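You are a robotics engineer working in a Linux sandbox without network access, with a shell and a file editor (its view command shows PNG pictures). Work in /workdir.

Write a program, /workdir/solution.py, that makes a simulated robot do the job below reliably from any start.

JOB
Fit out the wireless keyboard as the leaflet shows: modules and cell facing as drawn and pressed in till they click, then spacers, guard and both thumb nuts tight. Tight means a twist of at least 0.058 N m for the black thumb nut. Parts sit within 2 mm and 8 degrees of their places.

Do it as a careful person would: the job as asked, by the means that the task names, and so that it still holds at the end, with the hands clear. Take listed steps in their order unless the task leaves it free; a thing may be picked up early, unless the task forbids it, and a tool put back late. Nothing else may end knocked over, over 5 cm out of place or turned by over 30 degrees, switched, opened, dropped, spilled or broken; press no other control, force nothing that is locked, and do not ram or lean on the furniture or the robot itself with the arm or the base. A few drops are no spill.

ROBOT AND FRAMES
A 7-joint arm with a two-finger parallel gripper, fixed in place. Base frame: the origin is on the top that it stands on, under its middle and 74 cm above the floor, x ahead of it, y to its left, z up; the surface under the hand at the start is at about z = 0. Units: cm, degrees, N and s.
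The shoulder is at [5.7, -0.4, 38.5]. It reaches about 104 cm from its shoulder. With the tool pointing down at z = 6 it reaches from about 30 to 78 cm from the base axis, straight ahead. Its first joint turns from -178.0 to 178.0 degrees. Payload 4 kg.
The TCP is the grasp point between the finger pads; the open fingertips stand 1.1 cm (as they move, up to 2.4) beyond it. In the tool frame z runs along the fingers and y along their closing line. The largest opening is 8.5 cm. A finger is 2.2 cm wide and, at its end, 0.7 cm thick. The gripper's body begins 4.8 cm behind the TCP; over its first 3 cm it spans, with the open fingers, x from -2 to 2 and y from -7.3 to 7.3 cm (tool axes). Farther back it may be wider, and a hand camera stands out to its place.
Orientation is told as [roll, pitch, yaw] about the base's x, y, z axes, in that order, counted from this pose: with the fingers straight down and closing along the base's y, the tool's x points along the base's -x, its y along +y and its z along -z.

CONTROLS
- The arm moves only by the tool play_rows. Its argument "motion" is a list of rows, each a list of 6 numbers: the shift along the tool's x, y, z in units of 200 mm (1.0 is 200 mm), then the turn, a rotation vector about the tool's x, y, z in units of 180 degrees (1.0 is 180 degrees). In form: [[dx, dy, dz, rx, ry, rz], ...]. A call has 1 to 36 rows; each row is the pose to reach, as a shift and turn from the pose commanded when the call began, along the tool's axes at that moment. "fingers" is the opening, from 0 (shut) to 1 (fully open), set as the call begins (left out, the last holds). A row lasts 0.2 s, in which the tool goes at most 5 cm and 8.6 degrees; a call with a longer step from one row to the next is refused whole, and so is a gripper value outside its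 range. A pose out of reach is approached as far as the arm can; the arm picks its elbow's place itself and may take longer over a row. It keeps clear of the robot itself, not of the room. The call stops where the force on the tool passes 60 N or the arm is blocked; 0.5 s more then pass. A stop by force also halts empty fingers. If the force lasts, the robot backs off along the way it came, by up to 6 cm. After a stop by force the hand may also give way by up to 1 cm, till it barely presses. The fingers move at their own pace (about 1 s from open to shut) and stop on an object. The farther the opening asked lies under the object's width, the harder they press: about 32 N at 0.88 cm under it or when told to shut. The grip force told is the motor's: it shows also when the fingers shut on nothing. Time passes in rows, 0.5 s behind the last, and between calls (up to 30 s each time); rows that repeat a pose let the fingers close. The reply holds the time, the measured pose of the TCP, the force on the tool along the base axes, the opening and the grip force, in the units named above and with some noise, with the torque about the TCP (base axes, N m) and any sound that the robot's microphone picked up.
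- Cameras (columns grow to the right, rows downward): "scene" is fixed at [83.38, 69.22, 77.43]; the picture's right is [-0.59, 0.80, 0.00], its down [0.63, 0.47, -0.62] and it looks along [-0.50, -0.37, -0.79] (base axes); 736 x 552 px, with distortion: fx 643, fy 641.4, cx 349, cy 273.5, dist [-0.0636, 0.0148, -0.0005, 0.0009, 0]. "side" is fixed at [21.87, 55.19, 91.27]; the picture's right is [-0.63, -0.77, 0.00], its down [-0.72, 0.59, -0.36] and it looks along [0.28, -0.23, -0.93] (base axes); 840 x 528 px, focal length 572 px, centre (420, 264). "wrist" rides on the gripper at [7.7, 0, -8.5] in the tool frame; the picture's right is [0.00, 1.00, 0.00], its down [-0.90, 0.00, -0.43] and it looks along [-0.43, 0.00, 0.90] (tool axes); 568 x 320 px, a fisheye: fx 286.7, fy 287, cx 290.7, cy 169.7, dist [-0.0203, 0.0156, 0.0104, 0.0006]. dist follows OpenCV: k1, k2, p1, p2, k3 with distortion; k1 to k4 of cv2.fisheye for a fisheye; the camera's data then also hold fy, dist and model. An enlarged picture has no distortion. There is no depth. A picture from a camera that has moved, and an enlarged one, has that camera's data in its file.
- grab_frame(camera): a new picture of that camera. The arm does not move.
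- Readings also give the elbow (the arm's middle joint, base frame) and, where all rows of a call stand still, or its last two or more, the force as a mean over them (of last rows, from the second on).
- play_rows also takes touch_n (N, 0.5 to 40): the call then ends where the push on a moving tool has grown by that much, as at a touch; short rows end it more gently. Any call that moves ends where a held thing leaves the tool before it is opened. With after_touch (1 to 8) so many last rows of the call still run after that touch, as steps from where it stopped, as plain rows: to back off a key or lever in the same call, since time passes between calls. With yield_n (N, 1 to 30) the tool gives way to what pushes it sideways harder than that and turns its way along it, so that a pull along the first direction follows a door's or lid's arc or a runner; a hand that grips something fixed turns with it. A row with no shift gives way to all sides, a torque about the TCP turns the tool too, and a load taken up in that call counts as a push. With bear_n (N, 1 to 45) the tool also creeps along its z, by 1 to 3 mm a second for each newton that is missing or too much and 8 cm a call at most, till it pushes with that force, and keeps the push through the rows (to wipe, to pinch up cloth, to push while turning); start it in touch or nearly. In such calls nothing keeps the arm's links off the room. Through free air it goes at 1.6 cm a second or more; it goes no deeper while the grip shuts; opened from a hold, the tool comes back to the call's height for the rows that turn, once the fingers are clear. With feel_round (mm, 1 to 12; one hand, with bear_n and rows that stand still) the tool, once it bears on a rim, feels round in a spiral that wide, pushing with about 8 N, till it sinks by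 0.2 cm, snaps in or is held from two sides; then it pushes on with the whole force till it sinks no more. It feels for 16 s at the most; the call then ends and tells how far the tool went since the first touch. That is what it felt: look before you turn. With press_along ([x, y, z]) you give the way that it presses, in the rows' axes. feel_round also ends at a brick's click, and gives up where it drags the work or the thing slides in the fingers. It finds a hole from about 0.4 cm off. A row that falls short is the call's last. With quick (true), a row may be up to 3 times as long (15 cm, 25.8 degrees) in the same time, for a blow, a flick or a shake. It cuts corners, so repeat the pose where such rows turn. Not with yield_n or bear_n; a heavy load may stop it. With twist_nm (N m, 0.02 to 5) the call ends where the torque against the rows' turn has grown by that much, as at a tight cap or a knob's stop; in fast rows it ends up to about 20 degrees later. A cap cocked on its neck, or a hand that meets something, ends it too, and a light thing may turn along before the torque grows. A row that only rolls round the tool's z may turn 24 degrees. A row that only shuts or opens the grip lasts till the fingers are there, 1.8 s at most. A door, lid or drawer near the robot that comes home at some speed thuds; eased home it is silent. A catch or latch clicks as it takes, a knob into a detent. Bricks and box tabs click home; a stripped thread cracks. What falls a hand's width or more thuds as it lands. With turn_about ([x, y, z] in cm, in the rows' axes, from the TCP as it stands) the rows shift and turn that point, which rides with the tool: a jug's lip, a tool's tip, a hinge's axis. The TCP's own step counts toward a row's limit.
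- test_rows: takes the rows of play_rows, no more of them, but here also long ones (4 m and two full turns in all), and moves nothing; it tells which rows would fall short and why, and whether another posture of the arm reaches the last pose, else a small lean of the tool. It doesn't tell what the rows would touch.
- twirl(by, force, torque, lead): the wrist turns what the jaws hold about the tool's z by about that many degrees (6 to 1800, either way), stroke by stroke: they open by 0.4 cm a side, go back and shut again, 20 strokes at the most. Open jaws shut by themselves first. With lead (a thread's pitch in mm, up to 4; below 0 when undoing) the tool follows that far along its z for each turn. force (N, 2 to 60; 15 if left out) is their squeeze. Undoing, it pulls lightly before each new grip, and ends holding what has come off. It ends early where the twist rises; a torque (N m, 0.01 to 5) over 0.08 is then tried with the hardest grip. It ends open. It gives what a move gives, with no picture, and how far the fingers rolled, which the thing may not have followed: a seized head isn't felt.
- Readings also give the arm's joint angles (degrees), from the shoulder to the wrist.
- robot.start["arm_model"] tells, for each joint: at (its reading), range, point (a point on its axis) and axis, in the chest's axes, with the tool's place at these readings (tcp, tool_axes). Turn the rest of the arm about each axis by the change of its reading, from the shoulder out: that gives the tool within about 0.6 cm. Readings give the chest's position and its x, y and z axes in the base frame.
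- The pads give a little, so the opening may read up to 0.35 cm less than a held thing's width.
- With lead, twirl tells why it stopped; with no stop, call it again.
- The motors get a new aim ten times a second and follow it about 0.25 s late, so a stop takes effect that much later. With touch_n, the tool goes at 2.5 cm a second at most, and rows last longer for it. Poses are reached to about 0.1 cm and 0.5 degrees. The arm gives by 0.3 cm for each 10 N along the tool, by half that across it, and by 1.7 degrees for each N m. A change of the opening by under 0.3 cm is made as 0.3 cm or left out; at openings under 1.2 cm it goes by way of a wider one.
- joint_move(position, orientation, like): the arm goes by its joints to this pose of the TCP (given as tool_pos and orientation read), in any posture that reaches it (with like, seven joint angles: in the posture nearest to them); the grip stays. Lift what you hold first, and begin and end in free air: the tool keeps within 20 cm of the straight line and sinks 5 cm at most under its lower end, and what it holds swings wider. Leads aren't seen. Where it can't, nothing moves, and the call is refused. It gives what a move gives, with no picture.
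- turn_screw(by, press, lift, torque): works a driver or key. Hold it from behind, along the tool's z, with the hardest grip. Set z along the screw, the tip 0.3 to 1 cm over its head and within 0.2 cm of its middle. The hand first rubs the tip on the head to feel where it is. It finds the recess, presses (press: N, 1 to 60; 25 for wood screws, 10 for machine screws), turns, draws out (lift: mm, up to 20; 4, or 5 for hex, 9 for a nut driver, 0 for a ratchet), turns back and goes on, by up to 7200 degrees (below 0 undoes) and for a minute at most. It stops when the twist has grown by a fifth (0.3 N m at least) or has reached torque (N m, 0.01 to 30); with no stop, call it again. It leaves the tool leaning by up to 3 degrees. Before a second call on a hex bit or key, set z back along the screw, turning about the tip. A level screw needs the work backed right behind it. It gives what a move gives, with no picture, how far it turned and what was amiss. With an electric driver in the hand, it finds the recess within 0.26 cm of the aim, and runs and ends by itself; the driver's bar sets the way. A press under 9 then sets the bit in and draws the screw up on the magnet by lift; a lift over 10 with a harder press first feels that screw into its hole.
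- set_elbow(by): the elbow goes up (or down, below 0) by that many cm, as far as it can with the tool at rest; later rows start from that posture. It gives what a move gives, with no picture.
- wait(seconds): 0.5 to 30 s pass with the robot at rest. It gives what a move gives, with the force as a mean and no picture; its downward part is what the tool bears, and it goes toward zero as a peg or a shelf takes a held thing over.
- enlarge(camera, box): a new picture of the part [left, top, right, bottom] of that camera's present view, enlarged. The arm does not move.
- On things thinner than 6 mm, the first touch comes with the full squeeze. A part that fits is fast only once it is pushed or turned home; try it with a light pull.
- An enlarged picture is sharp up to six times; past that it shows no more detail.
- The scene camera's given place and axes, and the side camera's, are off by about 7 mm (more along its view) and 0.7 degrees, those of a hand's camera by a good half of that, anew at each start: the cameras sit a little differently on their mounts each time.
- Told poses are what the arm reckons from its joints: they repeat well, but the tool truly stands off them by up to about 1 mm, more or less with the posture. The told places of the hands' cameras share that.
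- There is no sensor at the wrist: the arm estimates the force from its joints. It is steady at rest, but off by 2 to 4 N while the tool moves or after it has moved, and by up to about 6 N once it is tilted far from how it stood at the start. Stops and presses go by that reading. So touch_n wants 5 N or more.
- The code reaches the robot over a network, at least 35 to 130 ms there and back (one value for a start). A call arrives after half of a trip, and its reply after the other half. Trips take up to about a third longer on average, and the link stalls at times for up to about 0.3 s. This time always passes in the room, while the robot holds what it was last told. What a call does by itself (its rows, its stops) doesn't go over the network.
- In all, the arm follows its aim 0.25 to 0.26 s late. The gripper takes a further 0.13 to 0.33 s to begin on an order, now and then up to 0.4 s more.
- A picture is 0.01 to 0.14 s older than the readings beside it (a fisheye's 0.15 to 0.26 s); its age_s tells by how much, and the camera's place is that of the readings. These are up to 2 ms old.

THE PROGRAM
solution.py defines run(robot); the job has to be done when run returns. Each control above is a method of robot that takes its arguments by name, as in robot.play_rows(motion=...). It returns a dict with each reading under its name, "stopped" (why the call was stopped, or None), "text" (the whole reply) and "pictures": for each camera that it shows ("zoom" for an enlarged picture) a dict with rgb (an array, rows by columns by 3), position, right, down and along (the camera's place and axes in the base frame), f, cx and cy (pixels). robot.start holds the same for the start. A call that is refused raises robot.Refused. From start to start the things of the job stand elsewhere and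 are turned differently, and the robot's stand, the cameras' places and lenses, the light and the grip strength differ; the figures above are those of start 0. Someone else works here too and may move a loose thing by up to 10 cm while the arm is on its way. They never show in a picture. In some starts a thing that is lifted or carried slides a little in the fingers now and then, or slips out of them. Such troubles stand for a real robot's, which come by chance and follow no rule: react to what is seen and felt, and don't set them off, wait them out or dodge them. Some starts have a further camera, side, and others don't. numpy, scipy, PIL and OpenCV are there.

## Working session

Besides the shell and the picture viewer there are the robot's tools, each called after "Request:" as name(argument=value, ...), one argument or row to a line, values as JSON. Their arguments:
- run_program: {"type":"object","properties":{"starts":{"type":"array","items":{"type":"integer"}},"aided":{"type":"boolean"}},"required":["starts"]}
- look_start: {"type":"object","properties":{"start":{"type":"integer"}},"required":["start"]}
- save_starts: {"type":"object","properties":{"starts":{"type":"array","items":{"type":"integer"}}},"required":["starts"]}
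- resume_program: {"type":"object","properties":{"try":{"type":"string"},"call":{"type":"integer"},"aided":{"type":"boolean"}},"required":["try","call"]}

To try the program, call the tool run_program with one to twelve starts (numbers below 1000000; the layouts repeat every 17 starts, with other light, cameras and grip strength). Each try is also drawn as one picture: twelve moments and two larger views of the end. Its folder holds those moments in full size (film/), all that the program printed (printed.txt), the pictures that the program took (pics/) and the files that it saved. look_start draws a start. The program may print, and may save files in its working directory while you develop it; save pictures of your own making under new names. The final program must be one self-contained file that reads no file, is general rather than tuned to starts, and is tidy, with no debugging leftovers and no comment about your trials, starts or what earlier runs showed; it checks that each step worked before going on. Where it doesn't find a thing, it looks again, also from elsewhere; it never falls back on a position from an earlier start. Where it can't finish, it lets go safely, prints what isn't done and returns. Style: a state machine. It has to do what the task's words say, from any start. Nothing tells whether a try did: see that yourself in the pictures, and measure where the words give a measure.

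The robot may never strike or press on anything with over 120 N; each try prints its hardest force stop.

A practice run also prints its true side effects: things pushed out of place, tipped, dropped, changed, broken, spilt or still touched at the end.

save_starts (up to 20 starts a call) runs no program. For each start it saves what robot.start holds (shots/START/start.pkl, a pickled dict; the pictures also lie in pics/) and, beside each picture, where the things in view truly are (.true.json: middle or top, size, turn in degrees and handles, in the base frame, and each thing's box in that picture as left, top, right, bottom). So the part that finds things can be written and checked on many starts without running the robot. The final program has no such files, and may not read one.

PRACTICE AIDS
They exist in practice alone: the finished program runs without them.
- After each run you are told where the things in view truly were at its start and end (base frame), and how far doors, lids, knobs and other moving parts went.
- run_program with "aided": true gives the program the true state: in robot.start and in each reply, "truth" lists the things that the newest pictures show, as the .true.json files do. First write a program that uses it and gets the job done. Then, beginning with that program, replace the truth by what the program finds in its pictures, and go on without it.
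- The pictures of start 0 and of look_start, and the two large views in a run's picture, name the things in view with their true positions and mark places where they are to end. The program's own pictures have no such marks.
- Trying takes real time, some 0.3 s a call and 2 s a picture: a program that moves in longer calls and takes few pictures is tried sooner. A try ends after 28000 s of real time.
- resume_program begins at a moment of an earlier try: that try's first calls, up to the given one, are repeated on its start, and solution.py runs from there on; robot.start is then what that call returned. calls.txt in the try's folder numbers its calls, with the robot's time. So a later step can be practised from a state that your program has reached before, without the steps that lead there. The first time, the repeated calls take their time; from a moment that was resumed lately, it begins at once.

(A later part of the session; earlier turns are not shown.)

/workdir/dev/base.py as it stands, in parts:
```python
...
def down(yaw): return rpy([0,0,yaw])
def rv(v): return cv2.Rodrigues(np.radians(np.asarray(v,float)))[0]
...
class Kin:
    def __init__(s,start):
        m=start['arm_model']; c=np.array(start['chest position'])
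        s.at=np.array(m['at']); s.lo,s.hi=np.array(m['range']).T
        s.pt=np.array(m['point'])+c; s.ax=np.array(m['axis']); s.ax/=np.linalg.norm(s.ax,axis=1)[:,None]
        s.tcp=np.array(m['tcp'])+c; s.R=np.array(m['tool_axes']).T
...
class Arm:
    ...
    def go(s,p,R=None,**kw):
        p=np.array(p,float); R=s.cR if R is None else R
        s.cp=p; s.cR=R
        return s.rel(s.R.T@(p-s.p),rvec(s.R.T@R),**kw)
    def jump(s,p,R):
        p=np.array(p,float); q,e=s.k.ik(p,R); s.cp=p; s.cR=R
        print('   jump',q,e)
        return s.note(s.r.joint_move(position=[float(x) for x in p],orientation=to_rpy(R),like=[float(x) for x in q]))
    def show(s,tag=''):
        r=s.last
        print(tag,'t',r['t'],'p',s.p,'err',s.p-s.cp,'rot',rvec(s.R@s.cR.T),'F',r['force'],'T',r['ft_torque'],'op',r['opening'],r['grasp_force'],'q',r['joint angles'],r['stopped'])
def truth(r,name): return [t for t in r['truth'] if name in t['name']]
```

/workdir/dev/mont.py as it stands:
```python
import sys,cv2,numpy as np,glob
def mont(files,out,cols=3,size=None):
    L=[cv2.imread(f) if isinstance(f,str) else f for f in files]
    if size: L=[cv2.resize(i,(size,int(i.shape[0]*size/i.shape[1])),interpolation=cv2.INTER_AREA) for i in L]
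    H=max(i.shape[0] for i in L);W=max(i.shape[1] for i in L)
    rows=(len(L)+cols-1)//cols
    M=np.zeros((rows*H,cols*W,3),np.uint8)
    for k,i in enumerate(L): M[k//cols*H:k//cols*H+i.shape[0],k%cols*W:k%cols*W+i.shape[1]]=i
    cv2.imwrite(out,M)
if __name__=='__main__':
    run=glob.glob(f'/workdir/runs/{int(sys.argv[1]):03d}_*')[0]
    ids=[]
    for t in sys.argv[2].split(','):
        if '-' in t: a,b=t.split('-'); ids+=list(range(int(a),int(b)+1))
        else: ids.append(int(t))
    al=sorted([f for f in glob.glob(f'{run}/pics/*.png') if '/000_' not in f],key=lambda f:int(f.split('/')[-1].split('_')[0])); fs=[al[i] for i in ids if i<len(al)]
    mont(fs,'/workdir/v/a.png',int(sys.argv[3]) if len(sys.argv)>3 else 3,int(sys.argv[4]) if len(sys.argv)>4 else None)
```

View /workdir/v/a.png

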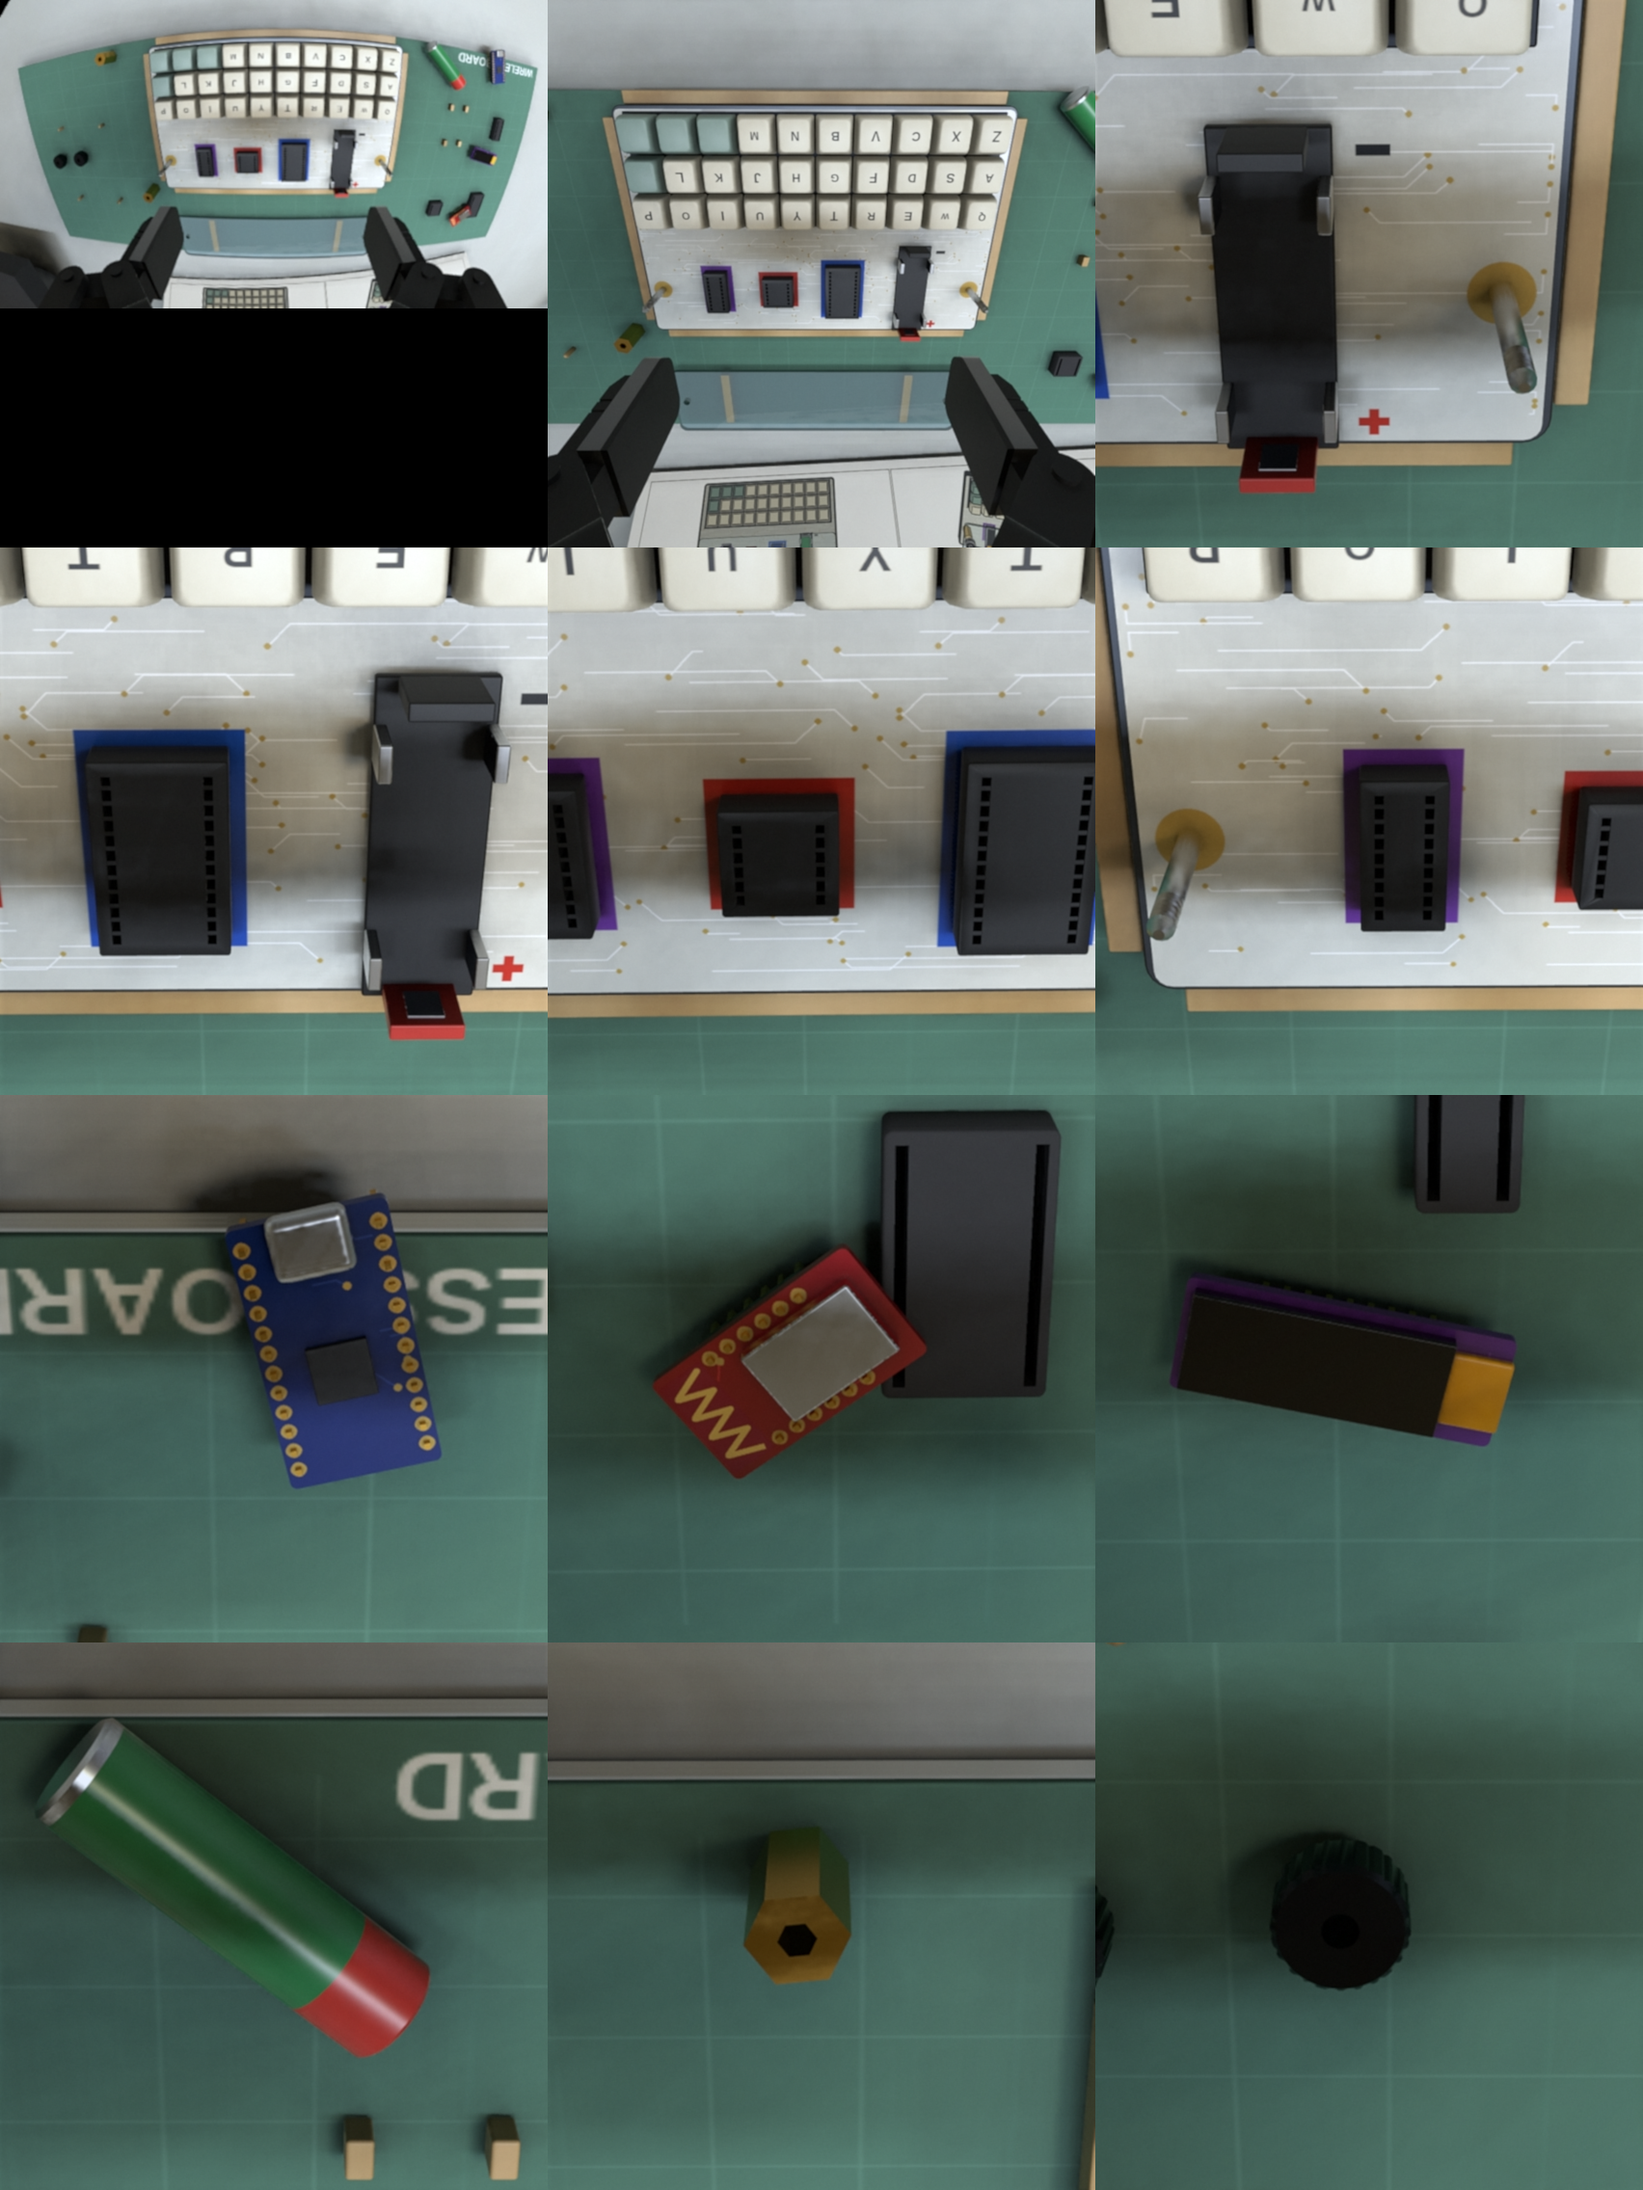

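```bash
cd /workdir; cat >> dev/base.py <<'EOF'
CAM_P=np.array([7.7,0,-8.5]); CAM_R=np.array([[0,1,0],[-0.9026,0,-0.4305],[-0.4305,0,0.9026]]).T
def tilted(yaw,pitch=0,roll=0): return down(yaw)@rv([0,pitch,0])@rv([roll,0,0])
class Rec:
    def __init__(s,robot,a):
        s.r=robot; s.a=a; s.L=[]; s.w=robot.start['pictures']['wrist']
    def snap(s,tag,half):
        w=s.w; h=half*w['f']
        r=s.r.enlarge(camera='wrist',box=[int(w['cx']-h),int(w['cy']-h),int(w['cx']+h),int(w['cy']+h)])
        p=r['pictures']['zoom']; p['tag']=tag; p['tp']=s.a.p.copy(); p['tR']=s.a.R.copy(); p['q']=s.a.q.copy(); s.L.append(p)
    def view(s,tag,c,R,dist,size):
        p=np.array(c,float)-R@CAM_R[:,2]*dist-R@CAM_P
        s.a.go(p,R,hold=1); s.snap(tag,size/dist)
    def save(s,name): pickle.dump({'start':s.r.start,'views':s.L},open(name,'wb'))
EOF
cat > dev/e1.py <<'EOF'
def run(robot):
    a=Arm(robot); v=Rec(robot,a)
    a.go([a.p[0],a.p[1],38])
    a.jump([45,36,38],down(-90)); a.go([45,36,20])
    for yaw in (-90,-150,150,90):
        for pitch in ((20,0,-25) if yaw==-90 else (0,)):
            R=tilted(yaw,pitch)
            for x in (52,47.5,42.5,38):
                v.view('kb',[x,33.7,2.3],R,19,4.5); a.show()
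            v.view('kbw',[45,36,2.3],R,27,13); a.show()
    a.go([45,36,20],down(-170)); a.go([45,36,20],down(-90))
    for nm in ('red','purple','green cell','blue','brass','black'):
        c=truth(robot.start,nm)[-1]['centre']
        for yaw,pitch,roll in ((-90,20,0),(-90,-30,0),(-60,-30,0),(-130,-30,0),(-20,-35,0)) if c[0]>50 else ((-90,20,0),(-90,-30,0),(-130,-35,0)):
            v.view(nm,c,tilted(yaw,pitch,roll),19 if pitch>-20 else 17,3.1); a.show(nm)
        a.go(a.p+[0,0,6],down(-90))
    v.save('d3.pkl')
EOF
cat dev/base.py dev/e1.py > solution.py; python3 -c "
exec(open('dev/base.py').read())
for p in (20,0,-25,-35):
    R=tilted(-90,p); print(p,R[:,2],R@CAM_R[:,2],-R@CAM_R[:,2]*17-R@CAM_P)
"
```

```text
20 [-0.     0.342 -0.94 ] [ 0.    -0.096 -0.995] [ 0.    -2.699  6.301]
0 [ 0.  0. -1.] [ 0.    -0.43  -0.903] [ 0.    -0.381  6.844]
-25 [ 0.    -0.423 -0.906] [ 0.    -0.772 -0.636] [-0.     2.547  6.364]
-35 [ 0.    -0.574 -0.819] [ 0.    -0.87  -0.492] [-0.     3.613  5.825]
```

Request:
run_program(
  starts=[3],
  aided=true,
)

```text
start 3: the program ran to its end; ended at 147 s after 123 calls; force stops 0; side effects: none; picture: runs/006_start3/film.png
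truly, at the start (base frame, cm): clear guard plate middle [45.0, 24.7, 1.9], turned 180.0 degrees; brass spacer middle [30.2, 43.6, 2.0], turned -84.0 degrees; brass spacer middle [32.7, 30.2, 2.0], turned 75.0 degrees; blue controller module middle [66.5, 43.7, 1.6], turned 13.0 degrees; red radio module middle [66.5, 26.6, 1.6], turned 127.0 degrees; purple display module middle [67.1, 34.2, 1.6], turned -102.0 degrees; green cell middle [60.1, 42.8, 1.7], turned -130.0 degrees; black thumb nut middle [24.4, 33.9, 1.7], turned -14.0 degrees; black thumb nut middle [20.9, 33.6, 1.7], turned 41.0 degrees; leaflet middle [51.7, 7.6, 13.3], turned -176.0 degrees
truly, at the end (base frame, cm): clear guard plate middle [45.0, 24.7, 1.9], turned 180.0 degrees; brass spacer middle [30.2, 43.6, 2.0], turned -84.0 degrees; brass spacer middle [32.7, 30.2, 2.0], turned 75.0 degrees; blue controller module middle [66.5, 43.7, 1.6], turned 13.0 degrees; red radio module middle [66.5, 26.6, 1.6], turned 127.0 degrees; purple display module middle [67.1, 34.2, 1.6], turned -102.0 degrees; green cell middle [60.1, 42.8, 1.7], turned -130.0 degrees; black thumb nut middle [24.4, 33.9, 1.7], turned -14.0 degrees; black thumb nut middle [20.9, 33.6, 1.7], turned 41.0 degrees; wireless keyboard middle [45.0, 37.4, 3.0], turned 180.0 degrees; green kit board middle [45.0, 33.2, 1.0], turned 180.0 degrees; leaflet middle [51.7, 7.6, 13.3], turned -176.0 degrees
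, -0.9, 0.9] T [0.02, -0.01, -0.01] op 8.53 0.0 q [30.8, 70.3, 12.4, 46.0, -34.8, 59.4, 79.5] None
   TEXT ['out of reach, approached as far as the arm can: row 3 (row 3: joint 4 at its end (1 is at the shoulder); short by 0.5 cm and 4.0 degrees)']
blue t 116.4 p [66.43 43.12  9.1 ] err [-0.07  -3.672  1.382] rot [32.2   -0.225 -0.049] F [-0.4, -1.3, 2.3] T [0.12, -0.16, 0.11] op 8.53 0.1 q [35.1, 87.6, 24.7, 2.0, -26.4, 89.2, 55.6] None
   TEXT ['out of reach, approached as far as the arm can: row 1 (row 1: joint 4 at its end (1 is at the shoulder); short by 0.5 cm and 6.0 degrees)']
blue t 117.8 p [66.23 43.21  9.04] err [ 1.276 -3.168  1.322] rot [ 30.546   7.826 -28.22 ] F [-1.0, -1.1, 1.0] T [0.21, -0.25, 0.06] op 8.53 0.0 q [35.9, 87.3, 25.1, 2.8, -25.8, 89.0, 56.3] None
   TEXT ['out of reach, approached as far as the arm can: row 1 (row 1: joint 4 at its end (1 is at the shoulder); short by 0.6 cm and 7.0 degrees)']
blue t 119.2 p [66.2  43.17  8.98] err [-2.287 -2.898  1.262] rot [ 29.44  -11.343  39.577] F [-0.5, 0.3, 1.4] T [-0.07, -0.13, 0.02] op 8.53 0.1 q [35.9, 87.6, 25.8, 2.3, -26.1, 89.2, 55.5] None
blue t 122.3 p [63.09 44.96  7.47] err [-0.015  0.024  0.045] rot [-0.12   0.15  -0.015] F [-1.1, 0.1, 1.4] T [0.02, -0.08, 0.03] op 8.53 0.1 q [65.0, 74.8, 35.3, 55.8, 0.2, 44.0, 102.7] None
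brass t 128.9 p [32.71 27.66 10.27] err [ 0.01  -0.032 -0.022] rot [ 0.001 -0.376  0.163] F [0.4, -1.6, 1.5] T [0.16, 0.07, 0.07] op 8.53 0.0 q [10.8, 45.4, -29.8, 131.0, -49.5, -5.0, 109.3] None
brass t 131.7 p [32.68 33.35  8.16] err [-0.02   0.058  0.042] rot [ 0.1    0.087 -0.05 ] F [-0.8, 1.0, 1.1] T [-0.11, -0.22, 0.19] op 8.53 0.0 q [83.0, 65.6, 40.7, 83.5, -21.4, 67.2, 48.9] None
brass t 133.9 p [35.05 32.91  7.78] err [ 0.028 -0.058 -0.045] rot [-0.335  0.068  0.015] F [0.2, 0.9, 2.2] T [0.02, -0.23, 0.06] op 8.53 0.0 q [67.7, 73.1, 42.4, 66.9, -33.1, 89.2, 24.6] None
black t 139.1 p [20.83 31.19  9.96] err [-0.07   0.098 -0.032] rot [-0.3  0.  -0. ] F [-1.0, -2.3, 1.7] T [0.22, -0.12, -0.01] op 8.53 0.2 q [20.5, 53.8, -48.4, 141.7, -51.0, -31.9, 91.3] None
black t 142.3 p [20.89 36.74  7.83] err [-0.01   0.048  0.012] rot [ 0.1    0.173 -0.2  ] F [-1.9, 0.9, 1.5] T [-0.02, -0.38, 0.23] op 8.53 0.2 q [52.7, 66.9, -39.4, 84.6, -139.0, -76.3, 164.0] None
black t 144.6 p [23.29 36.3   7.58] err [ 0.068 -0.068  0.055] rot [ 0.177 -0.256  0.157] F [-1.3, 0.9, 0.8] T [-0.19, -0.4, 0.25] op 8.53 0.1 q [39.3, 72.3, -42.9, 76.4, -149.7, -79.6, 144.8] None
```

```bash
cd /workdir; ls runs/006_start3; python3 dev/mont.py 6 30-55 7 300
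```

```text
calls.txt
d3.pkl
film
film.png
pics
printed.txt
solution.py
```

View /workdir/v/a.png

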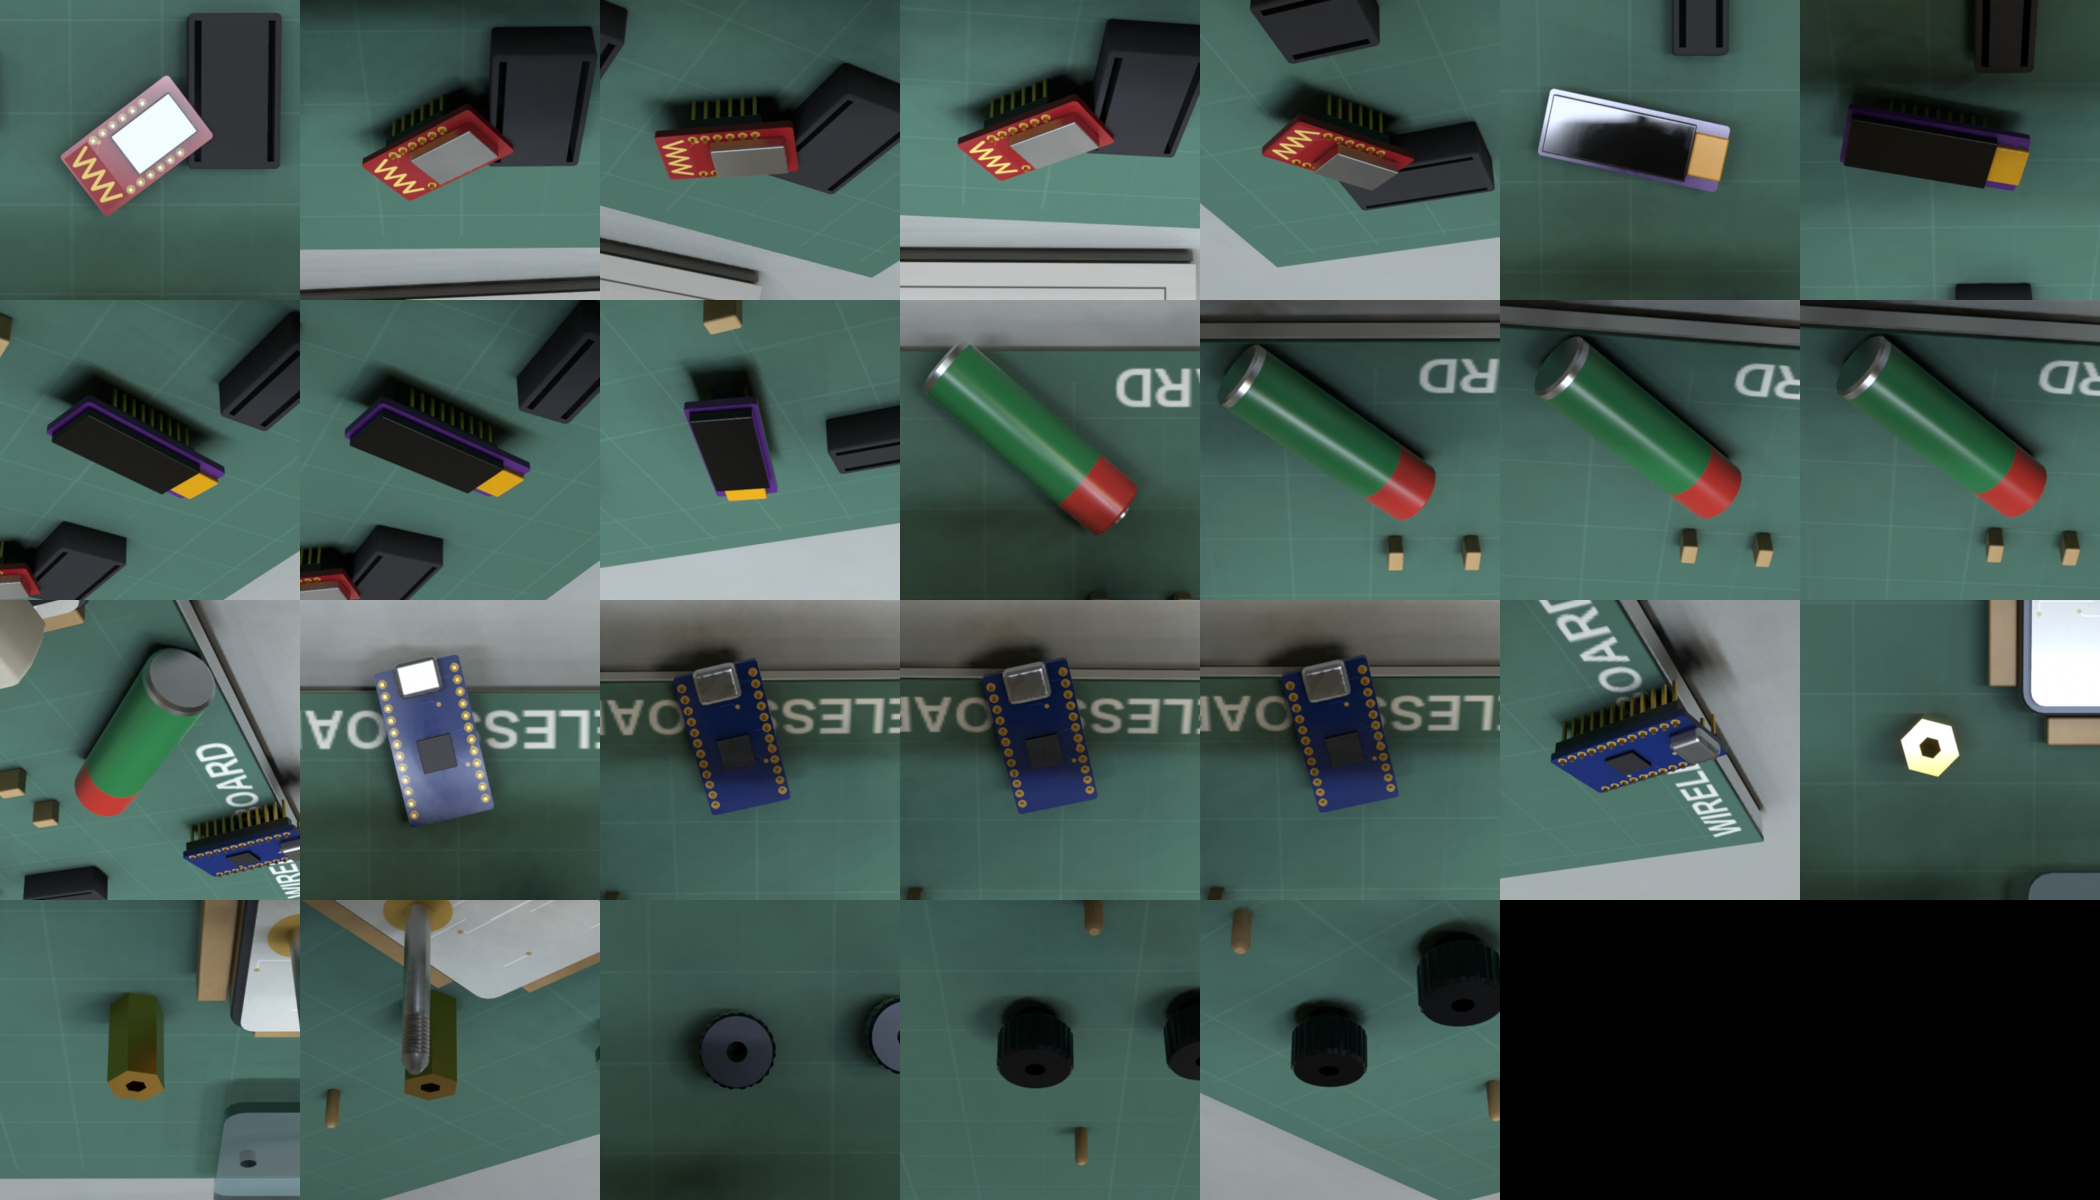

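```bash
cd /workdir; cat > dev/ba.py <<'EOF'
exec(open('/workdir/dev/base.py').read())
from scipy.optimize import least_squares
from scipy.sparse import lil_matrix
D=pickle.load(open('/workdir/runs/006_start3/d3.pkl','rb'))
V=[v for v in D['views'] if v['tag'] in('kb','kbw')]
def axes(v):
    R=np.array([v['right'],v['down'],v['along']]).T; u,s,w=np.linalg.svd(R); return u@w
def proj(v,X,R=None,p=None):
    R=axes(v) if R is None else R; p=v['position'] if p is None else p
    c=(X-p)@R; return c[...,:2]/c[...,2:]*v['f']+[v['cx'],v['cy']]
if __name__=='__main__':
    S=50; x0,y0=33,28
    gx,gy=np.meshgrid(np.arange(24*S)/S+x0,np.arange(17*S)/S+y0)
    G=np.dstack([gx,gy,gx*0+2.2])
    sift=cv2.SIFT_create(contrastThreshold=0.015)
    F=[]
    for v in V:
        uv=proj(v,G).astype(np.float32)
        o=cv2.remap(v['rgb'],uv[...,0],uv[...,1],cv2.INTER_CUBIC)
        m=cv2.erode(((uv>2)&(uv<565)).all(2).astype(np.uint8),np.ones((9,9)))
        k,d=sift.detectAndCompute(o[...,2].copy(),m)
        pt=np.array([q.pt for q in k])-0.25; W=np.c_[pt/S+[x0,y0],np.full(len(pt),2.2)]
        F.append((W,proj(v,W),d))
    par={}
    def find(a):
        while par.setdefault(a,a)!=a: a=par[a]
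        return a
    for i in range(len(V)):
        for j in range(i):
            if V[i]['tag']=='kbw' or V[j]['tag']=='kbw': continue
            m=cv2.BFMatcher().knnMatch(F[i][2],F[j][2],k=2)
            g=[a for a,b in m if a.distance<0.8*b.distance and np.linalg.norm(F[i][0][a.queryIdx]-F[j][0][a.trainIdx])<1.6]
            if len(g)<12: continue
            A=np.array([F[i][0][a.queryIdx][:2] for a in g]);B=np.array([F[j][0][a.trainIdx][:2] for a in g])
            H,inl=cv2.findHomography(A,B,cv2.RANSAC,0.02)
            if inl is None or inl.sum()<10: continue
            for a,o in zip(g,inl.ravel()):
                if o: par[find((i,a.queryIdx))]=find((j,a.trainIdx))
    T={}
    for a in list(par): T.setdefault(find(a),[]).append(a)
    T=[t for t in T.values() if len(t)>=4 and len({a[0] for a in t})==len(t)]
    print(len(T),sum(map(len,T)))
    vi=np.array([a[0] for t in T for a in t]); pi=np.array([k for k,t in enumerate(T) for a in t]); uv=np.array([F[a[0]][1][a[1]] for t in T for a in t])
    X0=np.array([np.mean([F[a[0]][0][a[1]] for a in t],0) for t in T])
    n=len(V); Rs=np.array([axes(v) for v in V]); Ps=np.array([v['position'] for v in V]); f=np.array([v['f'] for v in V]); c=np.array([[v['cx'],v['cy']] for v in V])
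    def poses(x):
        he=x[:6]; dv=x[9:9+6*n].reshape(n,6)
        R=Rs@rv(he[3:]); P=Ps+Rs@he[:3]
        return Rot.from_rotvec(np.radians(dv[:,3:])).as_matrix()@R,P+dv[:,:3]
    def res(x):
        R,P=poses(x); X=x[9+6*n:].reshape(-1,3)
        q=np.einsum('ni,nij->nj',X[pi]-P[vi],R[vi])
        e=q[:,:2]/q[:,2:]*(f[vi]*(1+x[6]))[:,None]+c[vi]+x[7:9]-uv
        dv=x[9:9+6*n].reshape(n,6)
        return np.r_[e.ravel()/0.3,(dv/np.array([.04,.04,.04,.08,.08,.08])).ravel(),x[6]/0.01,x[7:9]/0.1]
    x=np.r_[np.zeros(9+6*n),X0.ravel()]
    def jac(x):
        r0=res(x); J=np.zeros((len(r0),len(x)))
        for k in range(9+6*n):
            y=x.copy(); y[k]+=1e-5; J[:,k]=(res(y)-r0)/1e-5
        for a in range(3):
            y=x.copy(); y[9+6*n+a::3]+=1e-5; d=((res(y)-r0)/1e-5)[:2*len(pi)]
            J[np.arange(2*len(pi)),9+6*n+3*np.repeat(pi,2)+a]=d
        return r0,J
    for it in range(15):
        r,J=jac(x); w=np.ones(len(r)); m=2*len(pi)
        if it>2: w[:m]=1/(1+(r[:m]/2)**2)
        x-=np.linalg.solve(J.T@(J*w[:,None])+1e-6*np.eye(len(x)),J.T@(w*r))
    print('he',x[:9],'med px',np.median(np.abs(r[:m]))*0.3)
    print(x[9:9+6*n].reshape(n,6))
    X=x[9+6*n:].reshape(-1,3); print(np.percentile(X[:,2],[5,25,50,75,95]))
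    R,P=poses(x); pickle.dump((x[:9],R,P,X),open('/workdir/dev/ba3.pkl','wb'))
    k=np.abs(X[:,2]-np.median(X[:,2]))<0.06; print(np.linalg.lstsq(np.c_[X[k,:2]-[45,34],np.ones(k.sum())],X[k,2],rcond=None)[0])
EOF
time python3 dev/ba.py
```

```text
384 2467
he [ 0.325  0.127 -0.031 -0.063  0.196  0.046 -0.    -0.021 -0.008] med px 0.05762019680321373
[[ 0.022 -0.044 -0.06  -0.075  0.     0.026]
 [-0.011 -0.01   0.022  0.022  0.037  0.012]
 [ 0.004 -0.     0.019  0.017  0.019  0.017]
 [ 0.011  0.014  0.013  0.019  0.004 -0.007]
 [ 0.     0.     0.     0.     0.     0.   ]
 [-0.008  0.002  0.017  0.014  0.027  0.021]
 [ 0.001  0.023  0.017 -0.027 -0.025  0.018]
 [ 0.005  0.008  0.01  -0.021  0.01   0.019]
 [-0.008  0.021  0.039  0.004 -0.025  0.016]
 [ 0.     0.     0.     0.     0.     0.   ]
 [-0.017 -0.032 -0.027 -0.055  0.029  0.006]
 [-0.007  0.003  0.01   0.007 -0.06   0.017]
 [-0.031 -0.011  0.049 -0.021 -0.014  0.041]
 [ 0.013  0.02   0.033 -0.029 -0.04   0.008]
 [ 0.     0.     0.     0.     0.     0.   ]
 [ 0.014 -0.023 -0.024  0.016  0.004 -0.042]
 [ 0.025  0.037 -0.004 -0.007 -0.023  0.013]
 [ 0.008 -0.008  0.019  0.028 -0.023  0.002]
 [-0.003 -0.006 -0.018  0.008 -0.001  0.009]
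 [ 0.     0.     0.     0.     0.     0.   ]
 [-0.001 -0.029 -0.045 -0.008 -0.054 -0.08 ]
 [ 0.013  0.001 -0.004 -0.002  0.005  0.016]
 [-0.011  0.012 -0.037 -0.047  0.008  0.007]
 [-0.005  0.032  0.014  0.025 -0.024  0.   ]
 [ 0.     0.     0.     0.     0.     0.   ]
 [ 0.    -0.012 -0.006  0.005 -0.039 -0.032]
 [-0.026  0.016 -0.     0.023 -0.001  0.011]
 [-0.001 -0.03  -0.018 -0.009  0.036 -0.005]
 [ 0.013  0.019 -0.017 -0.033 -0.018 -0.026]
 [ 0.     0.     0.     0.     0.     0.   ]]
[2.165 2.172 2.178 2.186 2.195]
[-0.002  0.001  2.179]
real	0m9.432s
user	0m13.903s
sys	0m0.479s
```

```bash
cd /workdir; cat > dev/ortho.py <<'EOF'
exec(open('/workdir/dev/ba.py').read().split("if __name__")[0])
he,RR,PP,X=pickle.load(open('/workdir/dev/ba3.pkl','rb'))
for v,R,P in zip(V,RR,PP): v['R']=R; v['P']=P
for v in D['views']:
    if 'R' not in v: R=axes(v); v['P']=v['position']+R@he[:3]; v['R']=R@rv(he[3:6])
def ortho(v,xr,yr,z,S,org=(45,37.4)):
    gx,gy=np.meshgrid(np.arange(xr[0],xr[1],1/S),np.arange(yr[1],yr[0],-1/S))
    uv=proj(v,np.dstack([org[0]-gx,org[1]-gy,gx*0+z]),v['R'],v['P']).astype(np.float32)
    return cv2.remap(v['rgb'],uv[...,0],uv[...,1],cv2.INTER_CUBIC)
def grid(im,xr,yr,S,st=1):
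    im=np.ascontiguousarray(im[...,::-1])
    for x in np.arange(np.ceil(xr[0]),xr[1],st):
        u=int(round((x-xr[0])*S)); im[::4,u]=(0,255,255); cv2.putText(im,f'{x:g}',(u+2,12),0,0.45,(0,0,255))
    for y in np.arange(np.ceil(yr[0])+st,yr[1],st):
        u=int(round((yr[1]-y)*S)); im[u,::4]=(0,255,255); cv2.putText(im,f'{y:g}',(2,u-2),0,0.45,(0,0,255))
    return im
if __name__=='__main__':
    xr,yr,S=(-12,12),(-1,8),80
    out=[]
    for ids in ((0,1,2,3),):
      for z in (2.18,):
        im=np.zeros_like(ortho(V[0],xr,yr,z,S))
        for k,i in enumerate(ids):
            o=ortho(V[i],xr,yr,z,S); a,b=[(0,7),(7,12),(12,17),(17,24)][k]; im[:,a*S:b*S]=o[:,a*S:b*S]
        out.append(grid(im,xr,yr,S))
    out.append(grid(ortho(V[4],xr,(-8,8),2.18,S),xr,(-8,8),S)[560:])
    cv2.imwrite('/workdir/v/a.png',np.vstack(out))
EOF
python3 dev/ortho.py
```

```text
(no output)
```

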